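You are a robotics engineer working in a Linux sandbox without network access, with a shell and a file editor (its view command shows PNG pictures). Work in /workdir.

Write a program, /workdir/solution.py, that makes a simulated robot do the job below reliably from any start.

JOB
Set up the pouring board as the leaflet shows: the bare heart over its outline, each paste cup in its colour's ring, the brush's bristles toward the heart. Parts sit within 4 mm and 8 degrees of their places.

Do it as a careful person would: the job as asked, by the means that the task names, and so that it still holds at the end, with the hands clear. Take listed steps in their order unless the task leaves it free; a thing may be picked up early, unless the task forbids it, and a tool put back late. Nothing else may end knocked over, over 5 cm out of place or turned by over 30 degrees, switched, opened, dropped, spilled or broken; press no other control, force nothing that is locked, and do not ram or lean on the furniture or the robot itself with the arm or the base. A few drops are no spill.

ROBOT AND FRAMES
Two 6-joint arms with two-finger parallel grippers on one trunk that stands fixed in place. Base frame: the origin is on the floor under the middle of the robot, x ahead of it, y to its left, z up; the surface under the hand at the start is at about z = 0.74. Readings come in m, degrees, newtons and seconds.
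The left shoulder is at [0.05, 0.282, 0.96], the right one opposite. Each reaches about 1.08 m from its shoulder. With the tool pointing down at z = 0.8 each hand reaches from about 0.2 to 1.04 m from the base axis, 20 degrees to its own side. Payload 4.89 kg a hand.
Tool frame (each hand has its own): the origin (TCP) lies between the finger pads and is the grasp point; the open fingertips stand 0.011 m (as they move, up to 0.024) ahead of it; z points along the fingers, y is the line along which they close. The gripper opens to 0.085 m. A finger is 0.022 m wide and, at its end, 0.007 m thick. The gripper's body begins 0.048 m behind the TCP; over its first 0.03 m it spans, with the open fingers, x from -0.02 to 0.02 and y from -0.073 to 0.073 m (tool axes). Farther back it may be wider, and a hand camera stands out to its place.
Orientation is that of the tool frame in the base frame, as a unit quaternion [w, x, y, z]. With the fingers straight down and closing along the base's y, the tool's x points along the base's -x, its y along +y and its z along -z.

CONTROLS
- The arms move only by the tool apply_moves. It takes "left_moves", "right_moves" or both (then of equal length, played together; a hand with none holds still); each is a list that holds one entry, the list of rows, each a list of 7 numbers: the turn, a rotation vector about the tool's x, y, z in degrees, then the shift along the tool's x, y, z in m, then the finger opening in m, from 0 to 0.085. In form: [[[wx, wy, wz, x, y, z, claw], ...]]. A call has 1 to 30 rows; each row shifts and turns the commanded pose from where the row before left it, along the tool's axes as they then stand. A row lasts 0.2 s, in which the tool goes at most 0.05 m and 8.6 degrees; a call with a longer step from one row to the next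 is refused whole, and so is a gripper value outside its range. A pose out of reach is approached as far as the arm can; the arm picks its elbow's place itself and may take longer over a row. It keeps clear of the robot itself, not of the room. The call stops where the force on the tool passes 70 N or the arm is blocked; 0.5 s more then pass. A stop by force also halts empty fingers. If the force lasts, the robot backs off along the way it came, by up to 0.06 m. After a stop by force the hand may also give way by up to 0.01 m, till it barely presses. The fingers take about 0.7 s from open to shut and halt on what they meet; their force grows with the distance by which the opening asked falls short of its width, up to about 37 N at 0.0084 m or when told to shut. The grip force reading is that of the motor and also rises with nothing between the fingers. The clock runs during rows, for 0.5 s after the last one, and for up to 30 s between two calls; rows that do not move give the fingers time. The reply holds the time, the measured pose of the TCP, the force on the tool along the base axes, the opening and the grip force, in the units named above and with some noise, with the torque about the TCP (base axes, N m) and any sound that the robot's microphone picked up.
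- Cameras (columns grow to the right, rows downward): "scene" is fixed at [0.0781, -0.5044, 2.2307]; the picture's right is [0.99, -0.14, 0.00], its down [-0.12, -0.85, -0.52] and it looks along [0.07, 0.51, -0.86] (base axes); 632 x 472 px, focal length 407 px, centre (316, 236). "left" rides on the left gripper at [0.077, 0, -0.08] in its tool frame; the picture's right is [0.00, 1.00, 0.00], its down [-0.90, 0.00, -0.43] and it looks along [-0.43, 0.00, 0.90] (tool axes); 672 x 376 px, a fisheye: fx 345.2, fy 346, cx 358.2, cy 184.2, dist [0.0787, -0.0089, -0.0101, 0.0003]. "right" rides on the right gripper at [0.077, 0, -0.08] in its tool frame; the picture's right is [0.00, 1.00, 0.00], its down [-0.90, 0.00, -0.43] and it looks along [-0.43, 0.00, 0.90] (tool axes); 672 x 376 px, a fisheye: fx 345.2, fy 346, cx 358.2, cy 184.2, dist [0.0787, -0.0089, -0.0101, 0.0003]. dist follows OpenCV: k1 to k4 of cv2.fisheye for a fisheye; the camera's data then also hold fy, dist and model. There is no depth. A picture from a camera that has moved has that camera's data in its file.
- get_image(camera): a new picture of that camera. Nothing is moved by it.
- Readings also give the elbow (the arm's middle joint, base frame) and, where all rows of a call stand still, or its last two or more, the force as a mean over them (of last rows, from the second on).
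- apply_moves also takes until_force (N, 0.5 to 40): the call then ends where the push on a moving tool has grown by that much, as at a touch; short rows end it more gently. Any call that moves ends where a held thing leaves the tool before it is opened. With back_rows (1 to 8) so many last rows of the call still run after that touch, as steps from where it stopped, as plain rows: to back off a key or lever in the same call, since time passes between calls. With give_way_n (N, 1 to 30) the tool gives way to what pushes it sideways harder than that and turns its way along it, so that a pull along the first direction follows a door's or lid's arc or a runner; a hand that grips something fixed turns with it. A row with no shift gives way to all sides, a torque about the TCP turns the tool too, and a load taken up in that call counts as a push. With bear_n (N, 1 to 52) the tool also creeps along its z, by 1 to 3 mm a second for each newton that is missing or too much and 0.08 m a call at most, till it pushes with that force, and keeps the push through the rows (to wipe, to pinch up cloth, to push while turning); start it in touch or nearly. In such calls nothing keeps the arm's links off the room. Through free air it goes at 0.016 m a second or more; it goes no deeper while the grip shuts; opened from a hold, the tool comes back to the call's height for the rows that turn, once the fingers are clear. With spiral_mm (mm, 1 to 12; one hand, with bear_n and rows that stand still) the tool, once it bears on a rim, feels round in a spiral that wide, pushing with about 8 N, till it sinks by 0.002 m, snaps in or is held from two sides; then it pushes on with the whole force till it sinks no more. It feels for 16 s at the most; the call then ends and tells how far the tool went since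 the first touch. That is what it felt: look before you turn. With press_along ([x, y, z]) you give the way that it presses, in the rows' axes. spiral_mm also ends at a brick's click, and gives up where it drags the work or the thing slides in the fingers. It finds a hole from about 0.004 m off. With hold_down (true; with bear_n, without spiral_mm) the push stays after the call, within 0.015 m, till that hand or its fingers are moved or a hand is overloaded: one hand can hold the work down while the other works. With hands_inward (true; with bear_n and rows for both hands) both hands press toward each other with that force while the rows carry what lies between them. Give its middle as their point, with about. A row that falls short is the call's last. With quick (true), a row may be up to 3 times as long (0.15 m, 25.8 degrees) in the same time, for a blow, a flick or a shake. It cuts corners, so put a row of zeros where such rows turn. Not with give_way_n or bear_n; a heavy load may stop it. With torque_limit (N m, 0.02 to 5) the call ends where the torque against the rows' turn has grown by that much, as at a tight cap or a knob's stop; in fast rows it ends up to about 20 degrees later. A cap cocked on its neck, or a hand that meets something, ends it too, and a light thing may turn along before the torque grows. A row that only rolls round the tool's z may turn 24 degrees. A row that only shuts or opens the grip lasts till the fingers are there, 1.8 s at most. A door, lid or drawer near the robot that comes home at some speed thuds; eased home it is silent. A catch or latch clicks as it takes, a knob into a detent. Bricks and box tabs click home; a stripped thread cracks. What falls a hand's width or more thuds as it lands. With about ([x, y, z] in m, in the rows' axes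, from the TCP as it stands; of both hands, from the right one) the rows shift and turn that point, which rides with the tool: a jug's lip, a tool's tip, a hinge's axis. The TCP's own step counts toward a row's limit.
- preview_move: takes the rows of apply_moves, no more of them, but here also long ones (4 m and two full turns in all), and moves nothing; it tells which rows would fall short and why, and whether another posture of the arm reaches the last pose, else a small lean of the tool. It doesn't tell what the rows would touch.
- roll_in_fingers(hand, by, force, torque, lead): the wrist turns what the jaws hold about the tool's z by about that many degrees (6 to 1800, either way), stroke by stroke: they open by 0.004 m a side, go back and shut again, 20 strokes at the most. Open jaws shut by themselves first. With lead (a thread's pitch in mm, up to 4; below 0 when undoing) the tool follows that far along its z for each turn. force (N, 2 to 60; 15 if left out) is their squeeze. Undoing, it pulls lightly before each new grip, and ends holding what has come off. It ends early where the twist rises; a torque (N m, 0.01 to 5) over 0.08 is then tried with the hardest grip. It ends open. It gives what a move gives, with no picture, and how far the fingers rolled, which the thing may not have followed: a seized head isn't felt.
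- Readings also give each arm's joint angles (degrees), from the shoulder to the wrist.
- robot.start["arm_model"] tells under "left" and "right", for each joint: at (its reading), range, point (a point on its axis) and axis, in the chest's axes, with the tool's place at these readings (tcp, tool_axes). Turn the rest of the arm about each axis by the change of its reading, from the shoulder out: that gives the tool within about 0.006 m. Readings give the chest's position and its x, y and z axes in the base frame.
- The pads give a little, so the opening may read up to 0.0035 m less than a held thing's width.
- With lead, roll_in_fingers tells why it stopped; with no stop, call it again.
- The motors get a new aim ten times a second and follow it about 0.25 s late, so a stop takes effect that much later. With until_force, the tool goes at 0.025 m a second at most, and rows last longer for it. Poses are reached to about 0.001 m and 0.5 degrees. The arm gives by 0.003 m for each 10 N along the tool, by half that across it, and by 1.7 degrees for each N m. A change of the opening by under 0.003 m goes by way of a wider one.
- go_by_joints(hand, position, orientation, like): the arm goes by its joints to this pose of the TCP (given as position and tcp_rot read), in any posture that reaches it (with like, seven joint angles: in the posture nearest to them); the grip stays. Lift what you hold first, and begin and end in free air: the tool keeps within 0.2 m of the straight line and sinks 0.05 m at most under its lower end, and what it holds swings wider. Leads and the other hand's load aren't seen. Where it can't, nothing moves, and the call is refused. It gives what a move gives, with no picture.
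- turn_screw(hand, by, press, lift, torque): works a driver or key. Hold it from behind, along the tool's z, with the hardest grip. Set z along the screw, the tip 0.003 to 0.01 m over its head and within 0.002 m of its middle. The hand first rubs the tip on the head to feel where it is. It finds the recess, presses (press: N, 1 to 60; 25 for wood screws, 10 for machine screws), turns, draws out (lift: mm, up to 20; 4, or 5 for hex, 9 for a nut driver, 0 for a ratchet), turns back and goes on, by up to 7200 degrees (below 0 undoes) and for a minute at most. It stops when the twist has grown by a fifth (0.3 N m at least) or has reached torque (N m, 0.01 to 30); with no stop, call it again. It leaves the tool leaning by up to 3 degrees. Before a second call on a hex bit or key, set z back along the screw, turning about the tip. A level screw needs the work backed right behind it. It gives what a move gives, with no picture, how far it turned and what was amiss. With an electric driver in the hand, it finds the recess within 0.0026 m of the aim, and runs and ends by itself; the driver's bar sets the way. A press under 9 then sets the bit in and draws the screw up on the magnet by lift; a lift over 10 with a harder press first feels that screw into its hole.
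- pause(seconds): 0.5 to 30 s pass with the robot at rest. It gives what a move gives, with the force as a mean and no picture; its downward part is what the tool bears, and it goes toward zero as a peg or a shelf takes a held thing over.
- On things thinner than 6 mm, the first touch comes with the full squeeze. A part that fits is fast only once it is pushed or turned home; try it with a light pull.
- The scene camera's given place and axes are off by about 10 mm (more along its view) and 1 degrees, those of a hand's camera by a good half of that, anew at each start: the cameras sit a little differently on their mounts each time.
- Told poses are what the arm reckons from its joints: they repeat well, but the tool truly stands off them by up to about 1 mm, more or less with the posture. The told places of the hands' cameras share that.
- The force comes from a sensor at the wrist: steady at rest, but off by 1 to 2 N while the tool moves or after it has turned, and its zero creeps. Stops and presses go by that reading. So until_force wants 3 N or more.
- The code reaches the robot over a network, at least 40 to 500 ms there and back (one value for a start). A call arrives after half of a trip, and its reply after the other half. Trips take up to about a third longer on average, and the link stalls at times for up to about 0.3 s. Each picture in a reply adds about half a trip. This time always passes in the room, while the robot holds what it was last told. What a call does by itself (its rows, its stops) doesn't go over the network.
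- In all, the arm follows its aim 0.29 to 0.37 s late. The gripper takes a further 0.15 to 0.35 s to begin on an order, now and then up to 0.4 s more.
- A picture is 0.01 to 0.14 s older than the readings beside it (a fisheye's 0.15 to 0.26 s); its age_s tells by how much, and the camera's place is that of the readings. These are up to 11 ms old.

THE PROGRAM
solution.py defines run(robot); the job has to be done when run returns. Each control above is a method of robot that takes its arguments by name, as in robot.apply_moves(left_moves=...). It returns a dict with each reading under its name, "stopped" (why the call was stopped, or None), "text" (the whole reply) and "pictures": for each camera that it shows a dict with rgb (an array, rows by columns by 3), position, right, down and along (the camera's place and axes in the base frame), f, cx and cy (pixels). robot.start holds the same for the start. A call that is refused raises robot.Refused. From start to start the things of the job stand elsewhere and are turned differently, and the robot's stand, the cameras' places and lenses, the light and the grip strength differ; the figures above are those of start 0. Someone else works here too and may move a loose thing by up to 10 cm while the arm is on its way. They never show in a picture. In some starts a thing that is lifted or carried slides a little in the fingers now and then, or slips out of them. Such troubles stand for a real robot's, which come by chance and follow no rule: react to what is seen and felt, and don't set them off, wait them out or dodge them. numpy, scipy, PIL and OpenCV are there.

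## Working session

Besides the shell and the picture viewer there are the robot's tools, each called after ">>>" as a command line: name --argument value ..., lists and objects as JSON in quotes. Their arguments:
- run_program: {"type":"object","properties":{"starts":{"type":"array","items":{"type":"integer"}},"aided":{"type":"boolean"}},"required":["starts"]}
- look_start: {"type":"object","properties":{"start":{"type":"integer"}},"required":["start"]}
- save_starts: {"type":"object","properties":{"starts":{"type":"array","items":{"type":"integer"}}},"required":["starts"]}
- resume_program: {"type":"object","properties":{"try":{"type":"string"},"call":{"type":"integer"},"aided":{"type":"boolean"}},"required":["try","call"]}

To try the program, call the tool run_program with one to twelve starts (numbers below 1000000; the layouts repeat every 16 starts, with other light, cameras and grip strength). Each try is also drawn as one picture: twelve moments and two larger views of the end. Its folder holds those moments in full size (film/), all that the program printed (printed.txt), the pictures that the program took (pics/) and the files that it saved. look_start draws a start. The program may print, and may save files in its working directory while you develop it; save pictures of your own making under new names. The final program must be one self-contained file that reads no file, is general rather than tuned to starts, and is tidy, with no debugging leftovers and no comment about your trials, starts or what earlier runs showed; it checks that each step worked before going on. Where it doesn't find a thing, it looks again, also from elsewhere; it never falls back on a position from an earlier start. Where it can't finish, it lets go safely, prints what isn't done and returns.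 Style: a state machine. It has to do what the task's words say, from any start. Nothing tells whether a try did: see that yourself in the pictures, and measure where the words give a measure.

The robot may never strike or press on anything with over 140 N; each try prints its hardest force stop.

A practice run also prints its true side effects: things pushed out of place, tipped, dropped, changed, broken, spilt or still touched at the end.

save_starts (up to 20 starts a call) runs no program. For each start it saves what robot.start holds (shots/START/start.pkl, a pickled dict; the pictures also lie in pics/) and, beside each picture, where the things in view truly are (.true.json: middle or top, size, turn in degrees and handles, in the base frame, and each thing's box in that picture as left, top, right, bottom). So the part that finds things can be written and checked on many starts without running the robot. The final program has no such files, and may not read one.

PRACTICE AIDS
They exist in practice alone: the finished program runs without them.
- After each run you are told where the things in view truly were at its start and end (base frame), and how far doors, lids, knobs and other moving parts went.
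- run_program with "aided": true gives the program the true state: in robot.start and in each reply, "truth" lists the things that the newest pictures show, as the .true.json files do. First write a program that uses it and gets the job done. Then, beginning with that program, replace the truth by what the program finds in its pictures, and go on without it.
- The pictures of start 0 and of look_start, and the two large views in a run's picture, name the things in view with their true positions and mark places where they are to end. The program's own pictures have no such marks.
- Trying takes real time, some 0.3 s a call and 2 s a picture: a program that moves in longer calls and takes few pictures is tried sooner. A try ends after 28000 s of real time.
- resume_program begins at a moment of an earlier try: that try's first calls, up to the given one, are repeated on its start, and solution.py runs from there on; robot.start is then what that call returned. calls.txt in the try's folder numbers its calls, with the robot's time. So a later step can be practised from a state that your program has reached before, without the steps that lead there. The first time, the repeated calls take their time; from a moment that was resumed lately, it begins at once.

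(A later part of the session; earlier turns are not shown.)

```bash
cd /workdir && ls && ls runs && wc -l src/* && cat runs/011_start22/log.txt | head -300
```

```text
dev
pics
runs
shots
solution.py
src
start0
v
002_start7
003_start3
004_start2
005_start2
006_start12
006_start15
007_start0
007_start1
007_start10
007_start11
007_start14
007_start3
007_start4
007_start5
007_start6
007_start7
007_start8
007_start9
008_start0
008_start1
009_start17
009_start19
009_start22
009_start25
009_start26
010_start22
011_start22
   29 src/00_head.py
   83 src/10_geometry.py
  151 src/20_arm.py
   79 src/30_view.py
  257 src/35_edges.py
  403 src/40_things.py
  144 src/45_scene.py
   73 src/55_hand.py
  131 src/60_plan.py
  327 src/70_job.py
 1677 total
  survey c14 v6 t32 cpu9 
  calibrate c43 v16 t113 cpu3 16 views [array([ 4.512, -0.386, -1.848,  3.029, -5.505, -5.164]), array([ 8.007,  2.166, -1.518, -0.617,  9.543,  3.609])]
search c43 v16 t113 cpu13 16 views
plan c43 v16 t113 cpu2 riser cup 3 left lean 0,nan cost 0.1  from [0.529 0.096 0.74 ]
!! approach c50 v18 Trouble('the riser cup 3 is not where it was') 0.91/1.00/1.0mm/0.0 0.11/1.00/15.7mm/0.0 err [91.4  4.5  0. ] tilt 0.0/0
recover c51 v18 t147 cpu0 
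search c56 v20 t159 cpu1 2 views
plan c56 v20 t159 cpu2 riser cup 3 left lean 0,nan cost 0.2  from [0.438 0.091 0.74 ]
  approach c65 v23 t179 cpu0 err [-0.1 -0.6  0. ] tilt 0.0/0 0.91/1.00/0.4mm/0.0 0.93/1.00/0.4mm/0.0 0.91/1.00/0.3mm/0.0
  grasp c67 v23 t184 cpu0 gap 0.0461
  aim c71 v24 t191 cpu0 err [ 3.1  0.7 -2.6] tilt 2.3/2 0.86/0.59/5.1mm/2.2 B[ 0.3 -0.4]
  set_down c77 v24 t205 cpu0  feel True [ 0.1 -0.5  3.5]
  check c78 v25 t205 cpu0 err [-0.4 -1.2  0. ] tilt 0.0/0 seat True off 1.5 0.91/1.00/1.5mm/0.0 B[ 0.1 -0.4]
plan c78 v25 t205 cpu2 riser cup 1 left lean 0,nan cost 0.1  from [ 0.697 -0.123  0.74 ]
  approach c87 v28 t224 cpu0 err [ 0.1 -0.7  0. ] tilt 0.0/0 0.90/1.00/1.0mm/0.0 0.93/1.00/0.5mm/0.0 0.95/1.00/0.5mm/0.0
  grasp c89 v28 t230 cpu0 gap 0.0454
  aim c93 v29 t237 cpu0 err [-0.4 -1.6 -0. ] tilt 0.1/2 0.90/0.58/1.1mm/0.0 B[ 0.1 -0.4]
  set_down c99 v29 t250 cpu0  feel True [-0.5 -0.2  0.9]
  check c100 v30 t250 cpu0 err [ 0.3 -1.   0. ] tilt 0.0/0 seat True off 0.1 0.91/1.00/0.1mm/0.0 B[ 0.3 -0.4]
plan c100 v30 t250 cpu1 riser cup 4 left lean 15,15 cost 0.5  from [ 0.823 -0.155  0.74 ]
  approach c109 v33 t270 cpu0 err [ 0.3 -1.2  0. ] tilt 0.0/0 0.81/1.00/1.0mm/0.0 0.71/1.00/0.0mm/0.0 0.65/1.00/0.2mm/0.0
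  grasp c111 v33 t276 cpu0 gap 0.0454
  aim c115 v34 t285 cpu0 err [-0.2 -1.2 -0.1] tilt 0.3/2 0.79/0.62/1.5mm/0.4 B[ 0.5 -0.6]
  set_down c121 v34 t298 cpu0  feel True [-0.1  0.1  1.1]
  check c122 v35 t298 cpu0 err [-0.4 -1.3  0. ] tilt 0.0/0 seat True off 0.7 0.83/1.00/0.7mm/0.0 B[ 0.6 -0.7]
plan c122 v35 t298 cpu1 riser cup 2 left lean 15,15 cost 0.6  from [ 0.737 -0.213  0.74 ]
  approach c131 v38 t318 cpu0 err [-1.6 -0.4  0. ] tilt 0.0/0 0.62/1.00/0.4mm/0.0 0.69/1.00/0.6mm/0.0 0.67/1.00/1.0mm/0.0
  grasp c133 v38 t323 cpu0 gap 0.0461
  aim c137 v39 t333 cpu0 err [-1.  -0.9 -0.9] tilt 0.2/1 0.53/0.60/6.0mm/10.5 B[ 0.7 -0.2]
  set_down c143 v39 t347 cpu0  feel True [-0.5  0.2  0. ]
  check c144 v40 t347 cpu0 err [-0.  -0.5  0. ] tilt 0.0/0 seat True off 0.5 0.76/1.00/0.5mm/0.0 B[ 0.3 -0.2]
plan c144 v40 t347 cpu2 heart left lean 60,54 cost 3.2  from [0.752 0.404 0.775]
  approach c153 v43 t370 cpu0 err [-0.8 -0.7  0.5] tilt 0.0/0 yaw 0.3 0.91/0.85/0.9mm/0.2 0.96/0.79/0.8mm/0.4 0.99/0.75/1.1mm/0.8
  grasp c156 v43 t378 cpu0 gap 0.0067
  aim c164 v44 t402 cpu0 err [ 0.2  0.8 -1.7] tilt 22.0/22 yaw 0.1 1.00/0.95/5.9mm/1.3 B[-0.8 -0.3]
  set_down c171 v44 t420 cpu0  feel False [ 0.1 -0.3  0.1]
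  check c175 v45 t428 cpu0 err [-0.6 -1.   0.5] tilt 0.0/0 yaw 0.4 seat True off 0.6 0.93/1.00/0.6mm/0.1 B[ 0.1 -0.4]
plan c175 v45 t428 cpu2 silver paste cup left lean 0,nan cost 0.2  from [ 0.574 -0.156  0.74 ]
  approach c184 v48 t449 cpu0 err [-0.5 -1.   0.5] tilt 0.0/0 0.91/1.00/1.7mm/0.0 0.87/1.00/0.2mm/0.0 0.82/1.00/0.7mm/0.0
  grasp c186 v48 t454 cpu0 gap 0.0541
  aim c190 v49 t463 cpu0 err [-1.5 -2.2  3. ] tilt 0.2/1 0.97/0.58/3.3mm/0.1 B[ 0.3 -0.4]
  set_down c196 v49 t477 cpu0  feel True [-0.3 -0.3  3.1]
  check c197 v50 t477 cpu0 err [-0.3 -0.7  0.5] tilt 0.0/0 seat True off 0.9 0.99/0.93/0.9mm/0.0 B[-0.1 -0.3]
plan c197 v50 t477 cpu1 gold paste cup right lean 0,nan cost 0.2  from [ 0.762 -0.303  0.74 ]
  approach c208 v53 t506 cpu0 err [-1.   1.   0.5] tilt 0.0/0 0.96/1.00/2.4mm/0.0 0.98/1.00/0.3mm/0.0 0.98/1.00/0.3mm/0.0
  grasp c210 v53 t512 cpu0 gap 0.0544
  aim c214 v54 t520 cpu0 err [-1.   0.9 -0.5] tilt 0.6/0 0.93/0.56/1.2mm/0.4 B[-0.3  1.8]
  set_down c220 v54 t534 cpu0  feel True [ 0.1 -0.8  0. ]
  check c221 v55 t534 cpu0 err [-0.5  1.4  0.5] tilt 0.0/0 seat True off 0.3 0.97/0.93/0.3mm/0.0 B[-0.3  1.7]
plan c221 v55 t534 cpu2 red paste cup left lean nan,nan cost 0.6  from [ 0.459 -0.071  0.74 ]
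  approach c234 v58 t570 cpu0 err [ 0.4 -0.5  0.5] tilt 0.0/0 0.97/1.00/1.1mm/0.0 0.97/1.00/0.3mm/0.0 0.91/0.96/0.4mm/0.0
  grasp c236 v58 t576 cpu0 gap 0.0541
  aim c240 v59 t584 cpu0 err [-0.1 -0.2  0.4] tilt 0.4/0 0.95/0.54/0.4mm/0.2 B[-0.2 -0. ]
  set_down c246 v59 t598 cpu0  feel True [0.3 0.  0.8]
  check c247 v60 t598 cpu0 err [-0.1 -0.8  0.5] tilt 0.0/0 seat True off 0.7 0.97/0.94/0.7mm/0.0 B[ 0.3 -0. ]
plan c247 v60 t598 cpu1 dropper right lean 15,15 cost 0.5  from [ 0.919 -0.149  0.74 ]
  approach c259 v63 t631 cpu0 err [-0.6  0.8  0. ] tilt 0.0/0 0.82/1.00/1.8mm/0.0 0.86/1.00/0.3mm/0.0 0.88/1.00/0.6mm/0.0
  grasp c261 v63 t637 cpu0 gap 0.0323
  aim c265 v64 t644 cpu0 err [ 3.3  4.  -4.3] tilt 4.7/0 0.84/0.68/4.5mm/4.6 B[0.  1.5]
  set_down c271 v64 t659 cpu0  feel True [ 0.2  0.7 -2.6]
  check c272 v65 t659 cpu0 err [-0.8  0.8  0. ] tilt 0.0/0 seat True off 0.7 0.76/0.96/0.7mm/0.0 B[0.2 1.3]
plan c272 v65 t659 cpu0 brush left lean 0,nan cost 2.5  from [0.532 0.426 0.768]
  approach c284 v68 t690 cpu0 err [ 0.1 -1.1  0. ] tilt 0.0/18 yaw 0.0 0.84/0.95/1.2mm/0.3 0.80/0.95/0.0mm/0.1 0.80/0.84/0.2mm/0.0
  grasp c286 v68 t695 cpu0 gap 0.007
  aim c290 v69 t705 cpu0 err [-0.3 -0.7  1.4] tilt 0.4/19 yaw 0.4 0.70/0.36/0.4mm/0.7 B[ 0.3 -0.7]
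  set_down c296 v69 t718 cpu0  feel True [0.4 0.4 0.6]
  check c297 v70 t718 cpu0 err [-0.6 -1.5  0. ] tilt 0.0/18 yaw 0.4 seat True off 0.2 0.77/0.95/0.2mm/0.1 B[ 0.5 -0.3]
plan c297 v70 t718 cpu0 stir stick left lean 0,nan cost 0.3  from [0.548 0.339 0.752]
  approach c306 v73 t736 cpu0 err [ 0.5  2.8 -0. ] tilt 0.5/2 yaw 0.3 0.95/0.70/1.0mm/0.5 0.99/0.70/0.3mm/1.6 0.99/0.70/2.1mm/0.4
  grasp c308 v73 t741 cpu0 gap 0.0019
  aim c312 v74 t750 cpu0 err [ 0.5  4.9 -1. ] tilt 3.4/3 yaw -0.8 0.96/0.46/5.6mm/3.2 B[ 0.1 -0.3]
   STOP stopped in row 2 (left hand): it sank and bears again, or is held from two sides; the commanded pose is now the measured one 0008, 0.0039, -0.028] | chest position: [-0.0001, 0.0003, 0.96] | chest axes: [[1.0, 0.0, 0.0], [0.0, 1.0, 0.0], [0.0, 0.0, 1.0]] | stopped in row 2 (left hand): it sank and bears again, or is held from two sides; the commanded pose is now the measured one
  set_down c320 v74 t774 cpu0  feel True [ 0.1  0.6 27. ] feel True [-0.7  4.3 -1.1]
  check c321 v75 t774 cpu0 err [-0.3  0.3 -0. ] tilt 0.0/1 yaw -0.7 seat True off 0.5 0.99/0.70/0.5mm/0.0 B[ 0.3 -0.2]
plan c321 v75 t774 cpu0 
inspect c334 v77 t813 cpu1  0.98/1.00/0.9mm/0.3 B[-0.1 -0.1] 0.96/0.92/1.4mm/0.0 B[-0.4  0.6] 0.94/0.92/1.2mm/0.0 B[-0.4  0.6] 0.98/0.92/1.2mm/0.0 B[-0.4  0.6] 0.55/0.95/0.5mm/0.0 B[-0.4  0.6] 0.85/0.86/1.1mm/0.2 B[-0.4  0.6] 0.90/0.70/0.2mm/0.5 B[-0.4  0.6]
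  finish c336 v77 t820 cpu0 
```

```bash
cd /workdir && cat src/00_head.py src/10_geometry.py src/20_arm.py src/30_view.py
```

```text
"""Set up the pouring board in the leaflet's order.

Four riser cups go over the discs, the heart onto the risers, the paste cups and the dropper into
their rings, the brush onto its rests and the stir stick into its slot.

Things are found in the hand cameras by their shapes and colours.  Each grasp and each path is
checked against the arm's reach and against what was seen on the table.  Lengths are in metres and
angles in radians unless a name says otherwise; a pose is a 4 x 4 matrix in the base frame.
"""
from collections import Counter
from dataclasses import dataclass, field
from enum import Enum, auto
from itertools import product

import cv2
import numpy as np
from scipy.spatial.distance import cdist
from scipy.spatial.transform import Rotation

DEG = np.pi / 180
UP = np.array([0.0, 0.0, 1.0])
TABLE_Z = 0.74
OPEN = 0.085


class Trouble(Exception):
    """A step did not go as meant; the state machine decides how to go on."""


# ---------------------------------------------------------------------------------------------
# Poses
# ---------------------------------------------------------------------------------------------

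def shift(x=0.0, y=0.0, z=0.0):
    pose = np.eye(4)
    pose[:3, 3] = x, y, z
    return pose


def turn(x=0.0, y=0.0, z=0.0):
    """The pose of a rotation vector."""
    pose = np.eye(4)
    pose[:3, :3] = Rotation.from_rotvec([x, y, z]).as_matrix()
    return pose


def level(x, y, z, yaw=0.0):
    return shift(x, y, z) @ turn(z=yaw)


def pointing(point, heading=0.0, lean=0.0):
    """A tool pose with the fingers down, swung forward by lean; heading 0 has the camera behind."""
    return level(*point, heading) @ turn(y=-lean) @ np.diag([-1.0, 1.0, -1.0, 1.0])


def raised(pose, height):
    return shift(z=height) @ pose


def inverse(pose):
    return np.linalg.inv(pose)


def transform(pose, points):
    return np.asarray(points) @ pose[:3, :3].T + pose[:3, 3]


def unit(vectors):
    return vectors / (np.linalg.norm(vectors, axis=-1, keepdims=True) + 1e-12)


def wrap(angle):
    return (angle + np.pi) % (2 * np.pi) - np.pi


def yaw_of(pose):
    return np.arctan2(pose[1, 0], pose[0, 0])


def apart(a, b):
    """The level distance between two poses."""
    return float(np.linalg.norm(a[:2, 3] - b[:2, 3]))


def rotvec(matrix):
    return Rotation.from_matrix(matrix[..., :3, :3]).as_rotvec()


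def close(a, b, distance, angle):
    change = inverse(a) @ b
    return np.linalg.norm(change[:3, 3]) < distance and np.linalg.norm(rotvec(change)) < angle


def between(start, end, step=0.04, swing=7 * DEG, long_way=False, eased=False):
    """Poses on the straight line from start to end; the turn about the vertical is kept apart."""
    _, _, twist, scalar = Rotation.from_matrix(end[:3, :3] @ start[:3, :3].T).as_quat()
    yaw = wrap(2 * np.arctan2(twist, scalar))
    if long_way:
        yaw -= np.copysign(2 * np.pi, yaw)
    tilt = rotvec(start[:3, :3].T @ turn(z=-yaw)[:3, :3] @ end[:3, :3])
    travel = end[:3, 3] - start[:3, 3]
    count = int(max(np.linalg.norm(travel) / step, (abs(yaw) + np.linalg.norm(tilt)) / swing)) + 1
    part = np.arange(1, count + 1)[:, None] / count
    if eased:
        part = (1 - np.cos(np.pi * part)) / 2
    poses = np.tile(np.eye(4), (count, 1, 1))
    poses[:, :3, :3] = (Rotation.from_rotvec(part * yaw * UP).as_matrix() @ start[:3, :3]
                        @ Rotation.from_rotvec(part * tilt).as_matrix())
    poses[:, :3, 3] = start[:3, 3] + part * travel
    return poses


# ---------------------------------------------------------------------------------------------
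# The arm's reach and bulk
# ---------------------------------------------------------------------------------------------

SHOULDER = np.array([0.06, 0.42, 0.96])
UPPER_ARM, FOREARM, WRIST_ASIDE, WRIST_LINK, HAND_LENGTH = 0.425, 0.392, 0.134, 0.1, 0.242
JOINT_RANGE = np.array([[-165, 165], [-90, 108], [12, 150], [-61, 268], [9, 165], [-170, 170]]) * DEG


def solve_arm(side, poses):
    """Joint angles for tool poses, whether each is within reach, and balls that cover the links.

    The right arm is the mirror image of the left one.
    """
    mirror = np.array([1.0, 1.0 if side == "left" else -1.0, 1.0])
    tool_x, tool_z, tcp = (poses[:, :3, k] * mirror for k in (0, 2, 3))
    centre = tcp - HAND_LENGTH * tool_z
    offset = centre - SHOULDER
    radius = np.maximum(np.hypot(offset[:, 0], offset[:, 1]), 1.5 * WRIST_ASIDE)
    q1 = -np.arctan2(offset[:, 1], offset[:, 0]) - np.arcsin(WRIST_ASIDE / radius)
    ahead = np.stack([np.cos(q1), -np.sin(q1), 0 * q1], 1)
    aside = np.cross(UP, ahead)
    q5 = np.arccos(np.clip(-(tool_z * aside).sum(1), -1, 1))
    pitch = np.arctan2((tool_z * ahead).sum(1), -tool_z[:, 2])
    link = np.cos(pitch)[:, None] * ahead + np.sin(pitch)[:, None] * UP
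    forearm_end = centre - WRIST_LINK * link + WRIST_ASIDE * aside
    out, up = ((forearm_end - SHOULDER) * ahead).sum(1), forearm_end[:, 2] - SHOULDER[2]
    bend = (out ** 2 + up ** 2 - UPPER_ARM ** 2 - FOREARM ** 2) / (2 * UPPER_ARM * FOREARM)
    q3 = np.arccos(np.clip(bend, -1, 1))
    q2 = np.arctan2(out, up) - np.arctan2(FOREARM * np.sin(q3), UPPER_ARM + FOREARM * np.cos(q3))
    q4 = wrap(pitch + q2 + q3 - 100 * DEG) + 100 * DEG
    q6 = np.arctan2((tool_x * np.cross(tool_z, link)).sum(1), -(tool_x * link).sum(1))
    joints = np.stack([q1, q2, q3, q4, q5, q6], 1)
    reached = ((joints > JOINT_RANGE[:, 0]) & (joints < JOINT_RANGE[:, 1])).all(1)
    reached &= radius > 0.25

    elbow = SHOULDER + UPPER_ARM * (np.sin(q2)[:, None] * ahead + np.cos(q2)[:, None] * UP)
    centres = [forearm_end + part * (elbow - forearm_end) for part in (0, 0.12, 0.25, 0.4, 0.6)]
    centres += [forearm_end + across * aside for across in (0.025, -0.045, -0.09)]
    centres += [centre - back * link for back in (0.125, 0.09, 0.045, 0)] + [centre - 0.025 * tool_z]
    balls = np.concatenate([np.stack(centres, 1) * mirror,
                            np.full((len(poses), len(centres), 1), 0.047)], 2)
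    return joints, reached, balls


def fingertip(gap):
    """How far the fingertips stand ahead of the TCP at this opening."""
    return float(np.interp(gap, [0, 0.02, 0.04, 0.06, 0.075, 0.085],
                           [0.0245, 0.0242, 0.0226, 0.0192, 0.0148, 0.011]))


def gripper_balls(gap):
    """Balls (x, y, z, radius) in the tool frame that cover the gripper and its camera."""
    half, tip = gap / 2, fingertip(gap)
    joint = np.array([half + 0.025, tip - 0.048])
    knuckle = np.array([0.0555 + 0.1 * gap, -0.061 - 0.28 * gap])
    finger = [(x, half + 0.004, tip - 0.0035, 0.004) for x in (-0.008, 0, 0.008)]
    for x in (-1, 1):
        finger += [(x * 0.0055, half + 0.0065, tip - back, 0.0068) for back in (0.012, 0.022, 0.032)]
        finger += [(x * 0.009, half + 0.01, tip - 0.043, 0.008)]
        finger += [(x * 0.007, *(joint + part * (knuckle - joint)), 0.008)
                   for part in (0, 0.33, 0.67, 1)]
    finger += [(0, 0.017, -0.064, 0.017), (0, 0.024, -0.085, 0.021)]
    body = [(0, 0, -back, 0.041) for back in (0.125, 0.15, 0.175, 0.2)]
    body += [(0.083, 0, -0.098, 0.022), (0.052, 0, -0.112, 0.012), (-0.04, 0, -0.1, 0.027)]
    return np.vstack([finger, np.array(finger) * [1, -1, 1, 1], body])


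# ---------------------------------------------------------------------------------------------
# Solids to keep clear of
# ---------------------------------------------------------------------------------------------

class Convex:
    """The space behind some planes, each given by a point and its outward normal."""

    def __init__(self, pose, planes, centre=(0, 0, 0), extent=np.inf):
        points, normals = (np.array(column, float) for column in zip(*planes))
        self.normals = unit(normals) @ pose[:3, :3].T
        self.offsets = (transform(pose, points) * self.normals).sum(1)
        self.centre, self.extent = transform(pose, centre), extent

    def distance(self, points):
        return (points @ self.normals.T - self.offsets).max(-1)


class Cone:
    """An upright cut cone between two heights of a pose."""

    def __init__(self, pose, x, y, heights, radii):
        self.centre = transform(pose, (x, y, np.mean(heights)))
        self.half = (heights[1] - heights[0]) / 2
        self.radii = radii
        self.extent = np.hypot(self.half, max(radii))

    def distance(self, points):
        offset = points - self.centre
        radius = np.interp(offset[..., 2], (-self.half, self.half), self.radii)
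        beside = np.hypot(offset[..., 0], offset[..., 1]) - radius
        beyond = abs(offset[..., 2]) - self.half
        return (np.hypot(np.maximum(beside, 0), np.maximum(beyond, 0))
                + np.minimum(np.maximum(beside, beyond), 0))


class Balls:
    """The space that some balls fill."""

    def __init__(self, balls):
        self.balls, self.centre = balls, balls[:, :3].mean(0)
        self.extent = (np.linalg.norm(balls[:, :3] - self.centre, axis=1) + balls[:, 3]).max()

    def distance(self, points):
        return (cdist(points, self.balls[:, :3]) - self.balls[:, 3]).min(1)


def slab(height):
    return Convex(np.eye(4), [((0, 0, height), UP)])


def box(pose, low, high):
    planes = [(high, axis) for axis in np.eye(3)] + [(low, -axis) for axis in np.eye(3)]
    return Convex(pose, planes, np.add(low, high) / 2, np.linalg.norm(np.subtract(high, low)) / 2)


def clearance(balls, solids, limit=0.04):
    """For each set of balls (sets x balls x 4) the least gap to the solids, up to a limit."""
    points, radii = balls[..., :3].reshape(-1, 3), balls[..., 3].ravel()
    gaps = np.full(len(points), limit)
    for solid in solids:
        reach = solid.extent + radii + limit
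        near = np.flatnonzero(((points - solid.centre) ** 2).sum(1) < reach ** 2)
        gaps[near] = np.minimum(gaps[near], solid.distance(points[near]) - radii[near])
    return gaps.reshape(balls.shape[:2]).min(1)


def point_balls(points):
    """Points, or sets of points, as sets of balls without size."""
    return np.pad(points.reshape(len(points), -1, 3), ((0, 0), (0, 0), (0, 1)))


def in_sight(eye, points, solids):
    """Which points have none of the solids between them and the eye."""
    parts = 1 - np.geomspace(0.02, 0.9, 40)
    return clearance(point_balls(eye + parts[None, :, None] * (points - eye)[:, None]), solids, 0.001) > 0


def placed_balls(poses, balls):
    """Balls given in a frame, at each pose of that frame."""
    centres = balls[:, :3] @ poses[:, :3, :3].transpose(0, 2, 1) + poses[:, None, :3, 3]
    return np.concatenate([centres, np.broadcast_to(balls[:, 3:], (len(poses), len(balls), 1))], 2)




# ---------------------------------------------------------------------------------------------
# Pictures
# ---------------------------------------------------------------------------------------------

def nudge(values):
    """The pose of a shift followed by a rotation vector."""
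    return shift(*values[:3]) @ turn(*values[3:])


def colour_channels(rgb):
    """Lightness, red less blue and red less green, balanced so that the table is (1, 0, 0)."""
    image = cv2.GaussianBlur(rgb.astype(np.float32), (0, 0), 0.7)
    pixels = image[::4, ::4].reshape(-1, 3)
    high, low = pixels.max(1), pixels.min(1)
    plain = pixels[(low > 0.66 * high) & (low > np.percentile(low, 40))]
    image /= np.median(plain, axis=0) if len(plain) > 100 else np.percentile(high, 70)
    light = image.mean(2)
    around = cv2.GaussianBlur(light, (0, 0), 4) + 0.15
    tints = [cv2.GaussianBlur(image[..., 0] - image[..., k], (0, 0), 0.6) / around for k in (2, 1)]
    return np.dstack([light, *tints])


class View:
    """A picture of a hand's fisheye camera, with the hand as it stood."""

    def __init__(self, picture, hand):
        self.mount = hand.mount
        self.told = shift(*picture["position"])
        axes = np.array([picture["right"], picture["down"], picture["along"]]).T
        self.told[:3, :3] = Rotation.from_matrix(axes).as_matrix()
        self.focal = np.array([picture["f"], picture["fy"]])
        self.centre = np.array([picture["cx"], picture["cy"]])
        self.lens = np.append(picture["dist"][::-1], 1.0)
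        self.channels = colour_channels(picture["rgb"])
        self.free = self.beside_balls(placed_balls(hand.pose[None], gripper_balls(hand.gap))[0])

    @property
    def pose(self):
        return self.told @ nudge(self.mount)

    @property
    def eye(self):
        return self.pose[:3, 3]

    def project(self, points):
        pose = self.pose
        local = (points - pose[:3, 3]) @ pose[:3, :3]
        radius = np.hypot(local[..., 0], local[..., 1]) + 1e-12
        angle = np.minimum(np.arctan2(radius, local[..., 2]), 1.2)
        scale = angle * np.polyval(self.lens, angle ** 2) / radius
        return local[..., :2] * scale[..., None] * self.focal + self.centre

    def beside_balls(self, balls):
        """Ones where the picture is not covered by the balls."""
        free = np.ones(self.channels.shape[:2], np.float32)
        ranges = np.linalg.norm(balls[:, :3] - self.eye, axis=1)
        ahead = (balls[:, :3] - self.eye) @ self.pose[:3, 2] > np.maximum(balls[:, 3], 0.3 * ranges)
        for ball, distance in zip(balls[ahead], ranges[ahead]):
            radius = 1.1 * self.focal[0] * np.arcsin(ball[3] / distance) + 3
            cv2.circle(free, self.project(ball[:3]).round().astype(int).tolist(), int(radius), 0, -1)
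        return free

    @staticmethod
    def sample(image, pixels):
        """The image at an array of pixels with two leading axes; zero outside."""
        return cv2.remap(image, pixels.astype(np.float32), None, cv2.INTER_LINEAR)

    def shows(self, pixels):
        return self.sample(self.free, pixels) > 0.99

    def sees(self, point, solids=()):
        return bool(self.shows(self.project(point[None, None])).all() and in_sight(self.eye, point[None], solids).all())

    def slant(self, point):
        """How poor a look the camera has at a point: far off, off its axis or from low down."""
        ray = point - self.eye
        return np.linalg.norm(ray) * (3 - unit(ray) @ self.pose[:3, 2] + unit(ray)[2])
```

```bash
cd /workdir && cat src/35_edges.py
```

```text
# ---------------------------------------------------------------------------------------------
# Edges: a thing is found where the edges that it should show are in the picture
#
# An edge point is a row of place (3), outward direction (3) and contrast (5).  A contrast weighs
# the step in the three colour channels from outside to inside, then a step of any kind, so that a
# clear edge gives about 1; its last number is the point's weight.
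# ---------------------------------------------------------------------------------------------

DARK = (-4.0, 0, 0, 0, 1)
SILVER = (-4.0, -2.0, -1.5, 0, 1)
RED = (0, -1.5, 4.0, 0, 1)
GOLD = (0, 4.0, -4.0, 0, 1)
WOOD = (0, 7.0, 0, 0, 1)
BLUE = (0, -3.0, 0, 0, 1)
BROWN = (-2.0, 2.0, 2.0, 0, 1)
TAN = (0, 7.0, 0, 2.0, 1)
PALE_BLUE = (0, -10.0, -7.0, 0, 1)
PLAIN = (0, 0, 0, 6.0, 1)
FAINT = (0, 0, 0, 10.0, 0.3)


def circle(x, y, radius, count=36):
    """An outline: points in the plane z = 0, in order, and their outward normals."""
    angles = np.arange(count) * 2 * np.pi / count
    normals = np.c_[np.cos(angles), np.sin(angles), np.zeros(count)]
    return (x, y, 0) + radius * normals, normals


def rectangle(low, high, step=0.005):
    corners = np.array([(*low, 0), (high[0], low[1], 0), (*high, 0), (low[0], high[1], 0)], float)
    sides = [np.linspace(a, b, int(np.linalg.norm(b - a) / step) + 3)
             for a, b in zip(corners, np.roll(corners, -1, 0))]
    normals = [np.tile(np.cross(unit(side[-1] - side[0]), UP), (len(side), 1)) for side in sides]
    return np.vstack(sides), np.vstack(normals)


def edge_points(points, tangents, outward, eye, contrast):
    across = unit(np.cross(tangents, points - eye))
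    across *= np.where((across * outward).sum(1, keepdims=True) < 0, -1, 1)
    return np.hstack([points, across, np.tile(contrast, (len(points), 1))])


def silhouette(outline, heights, eye, contrast, flare=0.0, band=False):
    """The edges of an outline drawn upward, wider by flare on top; a band has no end faces."""
    foot, normals = outline[0] + heights[0] * UP, outline[1]
    rise = heights[1] - heights[0]
    top = foot + flare * normals + rise * UP
    facing = ((eye - foot) * (normals - flare / max(rise, 1e-6) * UP)).sum(1)
    front, tangents = facing > 0, np.cross(UP, normals)
    edges = []
    for points, sign in ((foot, -1), (top, 1)):
        shown = front != (not band and sign * (eye[2] - points[0, 2]) > 0)
        edges.append(edge_points(points, tangents, (not band) * normals + sign * UP, eye, contrast)[shown])
    count = int(rise / 0.006)
    for k in np.flatnonzero(front != np.roll(front, 1)) if count else ():
        outward = normals[k] + normals[k - 1]
        k = k if abs(facing[k]) < abs(facing[k - 1]) else k - 1
        points = foot[k] + (np.arange(count)[:, None] + 0.5) / count * (top[k] - foot[k])
        edges.append(edge_points(points, top[k] - foot[k], outward, eye, contrast))
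    return np.vstack(edges)


def moved_edges(pose, edges):
    return np.hstack([transform(pose, edges[:, :3]), edges[:, 3:6] @ pose[:3, :3].T, edges[:, 6:]])


def edges_in(view, thing, pose):
    return moved_edges(pose, thing.edges(transform(inverse(pose), view.eye)))


def response(steps, edges):
    """How well colour steps (edge x any x channel) match the edges' contrasts."""
    return ((steps * edges[:, None, 6:9]).sum(-1)
            + edges[:, None, 9] * np.linalg.norm(steps * (1, 0.7, 0.7), axis=-1))


def sweep(view, thing, guess, frame, spans, grain=3.5):
    """The (score, pose) that matches best on a grid of shifts and turns in the frame's axes."""
    step = grain * np.linalg.norm(guess[:3, 3] - view.eye) / view.focal[0]
    steps = [step] * 3 + [min(step / thing.size, 12 * DEG)] * 3
    axes = [np.arange(-int(span / size), int(span / size) + 1) * size for span, size in zip(spans, steps)]
    shifts = np.array(list(product(*axes[:3]))) @ frame[:3, :3].T
    best = (-np.inf, guess)
    for angles in product(*axes[3:]):
        pose = frame @ turn(*angles) @ inverse(frame) @ guess
        edges = edges_in(view, thing, pose)
        edges = edges[::1 + len(edges) // 130]
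        inside, outside = (view.project((edges[:, :3] + side * edges[:, 3:6])[:, None] + shifts)
                           for side in (-0.8 * step, 0.8 * step))
        match = response(view.sample(view.channels, inside) - view.sample(view.channels, outside), edges)
        match = np.where(view.shows(inside) & view.shows(outside), np.tanh(match), 0.15)
        scores = edges[:, 10] @ match / edges[:, 10].sum()
        scores -= 0.02 * (np.linalg.norm(shifts, axis=1) / max(*spans[:3], step)
                          + np.linalg.norm(angles) / max(*spans[3:], DEG))
        k = scores.argmax()
        if scores[k] > best[0]:
            best = (scores[k], shift(*shifts[k]) @ pose)
    return best


@dataclass
class Marks:
    """Edge points of a thing, in its frame, and where a view shows them."""
    view: View
    points: np.ndarray
    pixels: np.ndarray
    normals: np.ndarray
    weights: np.ndarray
    expected: float
    whole: float

    def errors(self, pose):
        return ((self.view.project(transform(pose, self.points)) - self.pixels) * self.normals).sum(1)


def measure(view, thing, pose, window, solids=()):
    """Look across each edge of the thing for its step in colour, up to window pixels away.

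    From close by, several pixels count as one, as no thing is true to its shape that finely.
    """
    edges = edges_in(view, thing, pose)
    pixels = view.project(edges[:, :3])
    zoom = np.maximum(1, thing.near / np.linalg.norm(edges[:, :3] - view.eye, axis=1, keepdims=True))
    normals = zoom * unit(view.project(edges[:, :3] + 1e-4 * edges[:, 3:6]) - pixels)
    offsets = np.arange(-window - 2, window + 2.1, 0.5)
    line = pixels[:, None] + offsets[:, None] * normals[:, None]
    visible = view.shows(line).all(1) & in_sight(view.eye, edges[:, :3], solids)
    along = normals[:, None, ::-1] * (1, -1)
    profile = sum(view.sample(view.channels, line + k * along) for k in (-1, 0, 1)) / 3
    match = response((profile[:, :-6] + profile[:, 1:-5] - profile[:, 5:-1] - profile[:, 6:]) / 2, edges)
    offsets = offsets[3:-3]
    peaks = (match[:, 1:-1] >= match[:, :-2]) & (match[:, 1:-1] > match[:, 2:])
    worth = np.tanh(match[:, 1:-1] / 1.5) * (1 - 0.4 * (offsets[1:-1] / window) ** 2) * peaks
    rows, best = np.arange(len(edges)), worth.argmax(1) + 1
    before, peak, after = (match[rows, best + k] for k in (-1, 0, 1))
    offset = offsets[best] + 0.25 * (after - before) / np.maximum(2 * peak - before - after, 1e-6)
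    found = visible & peaks[rows, best - 1] & (peak > 0.25)
    return Marks(view, transform(inverse(pose), edges[found, :3]), (pixels + offset[:, None] * normals)[found],
                 (normals / zoom ** 2)[found], (edges[:, 10] * np.minimum(peak / 0.6, 1))[found],
                 edges[visible, 10].sum(), edges[:, 10].sum())


def adjust(errors, weights, spreads, softness):
    """The values, held near zero by their spreads, at which most pixel errors vanish."""
    spreads = np.asarray(spreads, float)
    values, free = np.zeros(len(spreads)), np.flatnonzero(spreads)
    for _ in range(5):
        now = errors(values)
        slopes = np.array([errors(values + 1e-5 * (np.arange(len(values)) == k)) - now for k in free]) / 1e-5
        pull = slopes * weights / (1 + (now / softness) ** 2)
        hold = spreads[free] ** -2.0
        values[free] -= np.linalg.solve(pull @ slopes.T + np.diag(hold), pull @ now + hold * values[free])
    return values


@dataclass
class Sight:
    """A fitted pose, the share of the visible edges that agree, and the share that is visible."""
    pose: np.ndarray
    support: float
    seen: float

    @property
    def sure(self):
        return self.support > 0.55 and self.seen > 0.3


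def fit(views, thing, guess, frame, spreads, solids=(), windows=(5, 3)):
    """Move the thing from the guess, along and about the frame's axes, till its edges match."""
    def placed(values):
        return frame @ nudge(values) @ inverse(frame) @ guess

    pose = guess
    for window in windows:
        marks = [measure(view, thing, pose, window, solids) for view in views]
        weights = np.concatenate([mark.weights for mark in marks])
        pose = placed(adjust(lambda values: np.concatenate([mark.errors(placed(values)) for mark in marks]),
                             weights, spreads, window / 3))
    errors = np.concatenate([mark.errors(pose) for mark in marks])
    expected = sum(mark.expected for mark in marks)
    return Sight(pose, weights @ np.exp(-(errors / 1.8) ** 4) / max(expected, 1e-6),
                 expected / sum(mark.whole for mark in marks))


def track(view, thing, guess, reach=0.012, swing=6 * DEG, solids=()):
    """Find a thing that rests on its support near the guess."""
    spans, spreads = thing.slack(guess, reach, swing)
    pose = sweep(view, thing, guess, shift(*guess[:3, 3]), spans)[1]
    return fit([view], thing, pose, shift(*pose[:3, 3]), spreads, solids)


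def track_held(view, part, guess, tool, solids):
    """Find a part between the fingers, where it may have slid; they shade what is right between them."""
    spans, spreads = part.play
    shade = [*solids, box(tool, (-0.013, -0.006, -0.02), (0.013, 0.006, 0.03))]
    return fit([view], part, sweep(view, part, guess, tool, spans)[1], tool, spreads, shade)


def spots(views, contrast, height, radius):
    """The places at a height where the views together most show a spot of that contrast and radius."""
    step = min(radius / 3, 0.008)
    xs, ys = np.arange(0.15, 1.3, step), np.arange(-0.7, 0.8, step)
    places = np.stack(np.broadcast_arrays(xs[:, None], ys, height), -1)
    total, shown = np.zeros((2, *places.shape[:2]), np.float32)
    for view in views:
        pixels = view.project(places)
        weight = view.shows(pixels) * np.clip(2 - np.linalg.norm(places - view.eye, axis=-1) / 0.35, 0, 1)
        total += weight * np.clip(view.sample(view.channels, pixels) @ contrast[:3] - contrast[0], -1, 2)
        shown += weight
    image, shown = total / (shown + 0.05), np.minimum(shown, 1)
    inner, outer = (cv2.GaussianBlur(image * shown, (0, 0), sigma) / (cv2.GaussianBlur(shown, (0, 0), sigma) + 0.02)
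                    for sigma in (0.6 * radius / step, 1.3 * radius / step))
    strength = (inner - outer) * shown
    peaks = (strength >= cv2.dilate(strength, np.ones((5, 5)))) & (strength > 0.05)
    return places[peaks][np.argsort(-strength[peaks])]


def discover(views, thing, resting, solids=()):
    """Sights of a thing anywhere on the table; resting is its pose but for place and heading."""
    point, radius, contrast, count = thing.mark
    point = transform(resting, point)
    places = spots(views, contrast, point[2], radius)
    if len(places):
        places = places[clearance(point_balls(places), solids) > 0.008]
    for place in places[:count]:
        clear = [view for view in views if view.sees(place, solids)]
        for view in sorted(clear, key=lambda view: view.slant(place))[:3]:
            spans = (0.55 * radius, 0.55 * radius, 0, 0, 0, thing.turns(resting))
            score, pose = sweep(view, thing, shift(*place - point) @ resting, shift(*place), spans, thing.grain)
            if score > 0.25 and (sight := track(view, thing, pose, 0.006, 4 * DEG, solids)).sure:
                yield sight
                break


def calibrate(views, board, mounts):
    """Fit the board's pose and the cameras' mounts together."""
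    sights = [track(view, board, board.pose, 0.02, 4 * DEG) for view in views]
    pairs = [(view, sight.pose) for view, sight in zip(views, sights) if sight.support > 0.4 and sight.seen > 0.4]
    if not pairs:
        raise Trouble("the board is not to be seen from close by")
    views, poses = zip(*pairs)
    start, zero = board.pose, [mount.copy() for mount in mounts]

    def apply(values):
        board.pose = start @ level(values[0], values[1], 0, values[2])
        for mount, was, change in zip(mounts, zero, values[3:].reshape(-1, 6)):
            mount[:] = was + change
        return np.concatenate([mark.errors(board.pose) for mark in marks])

    for window in (6, 3, 2):
        marks = [measure(view, board, pose, window) for view, pose in zip(views, poses)]
        weights = np.concatenate([mark.weights for mark in marks])
        spreads = [0.02, 0.02, 0.1] + ([0.005] * 3 + [0.01] * 3) * len(mounts)
        apply(adjust(apply, weights, spreads, window / 3))
        poses = [board.pose] * len(views)
```

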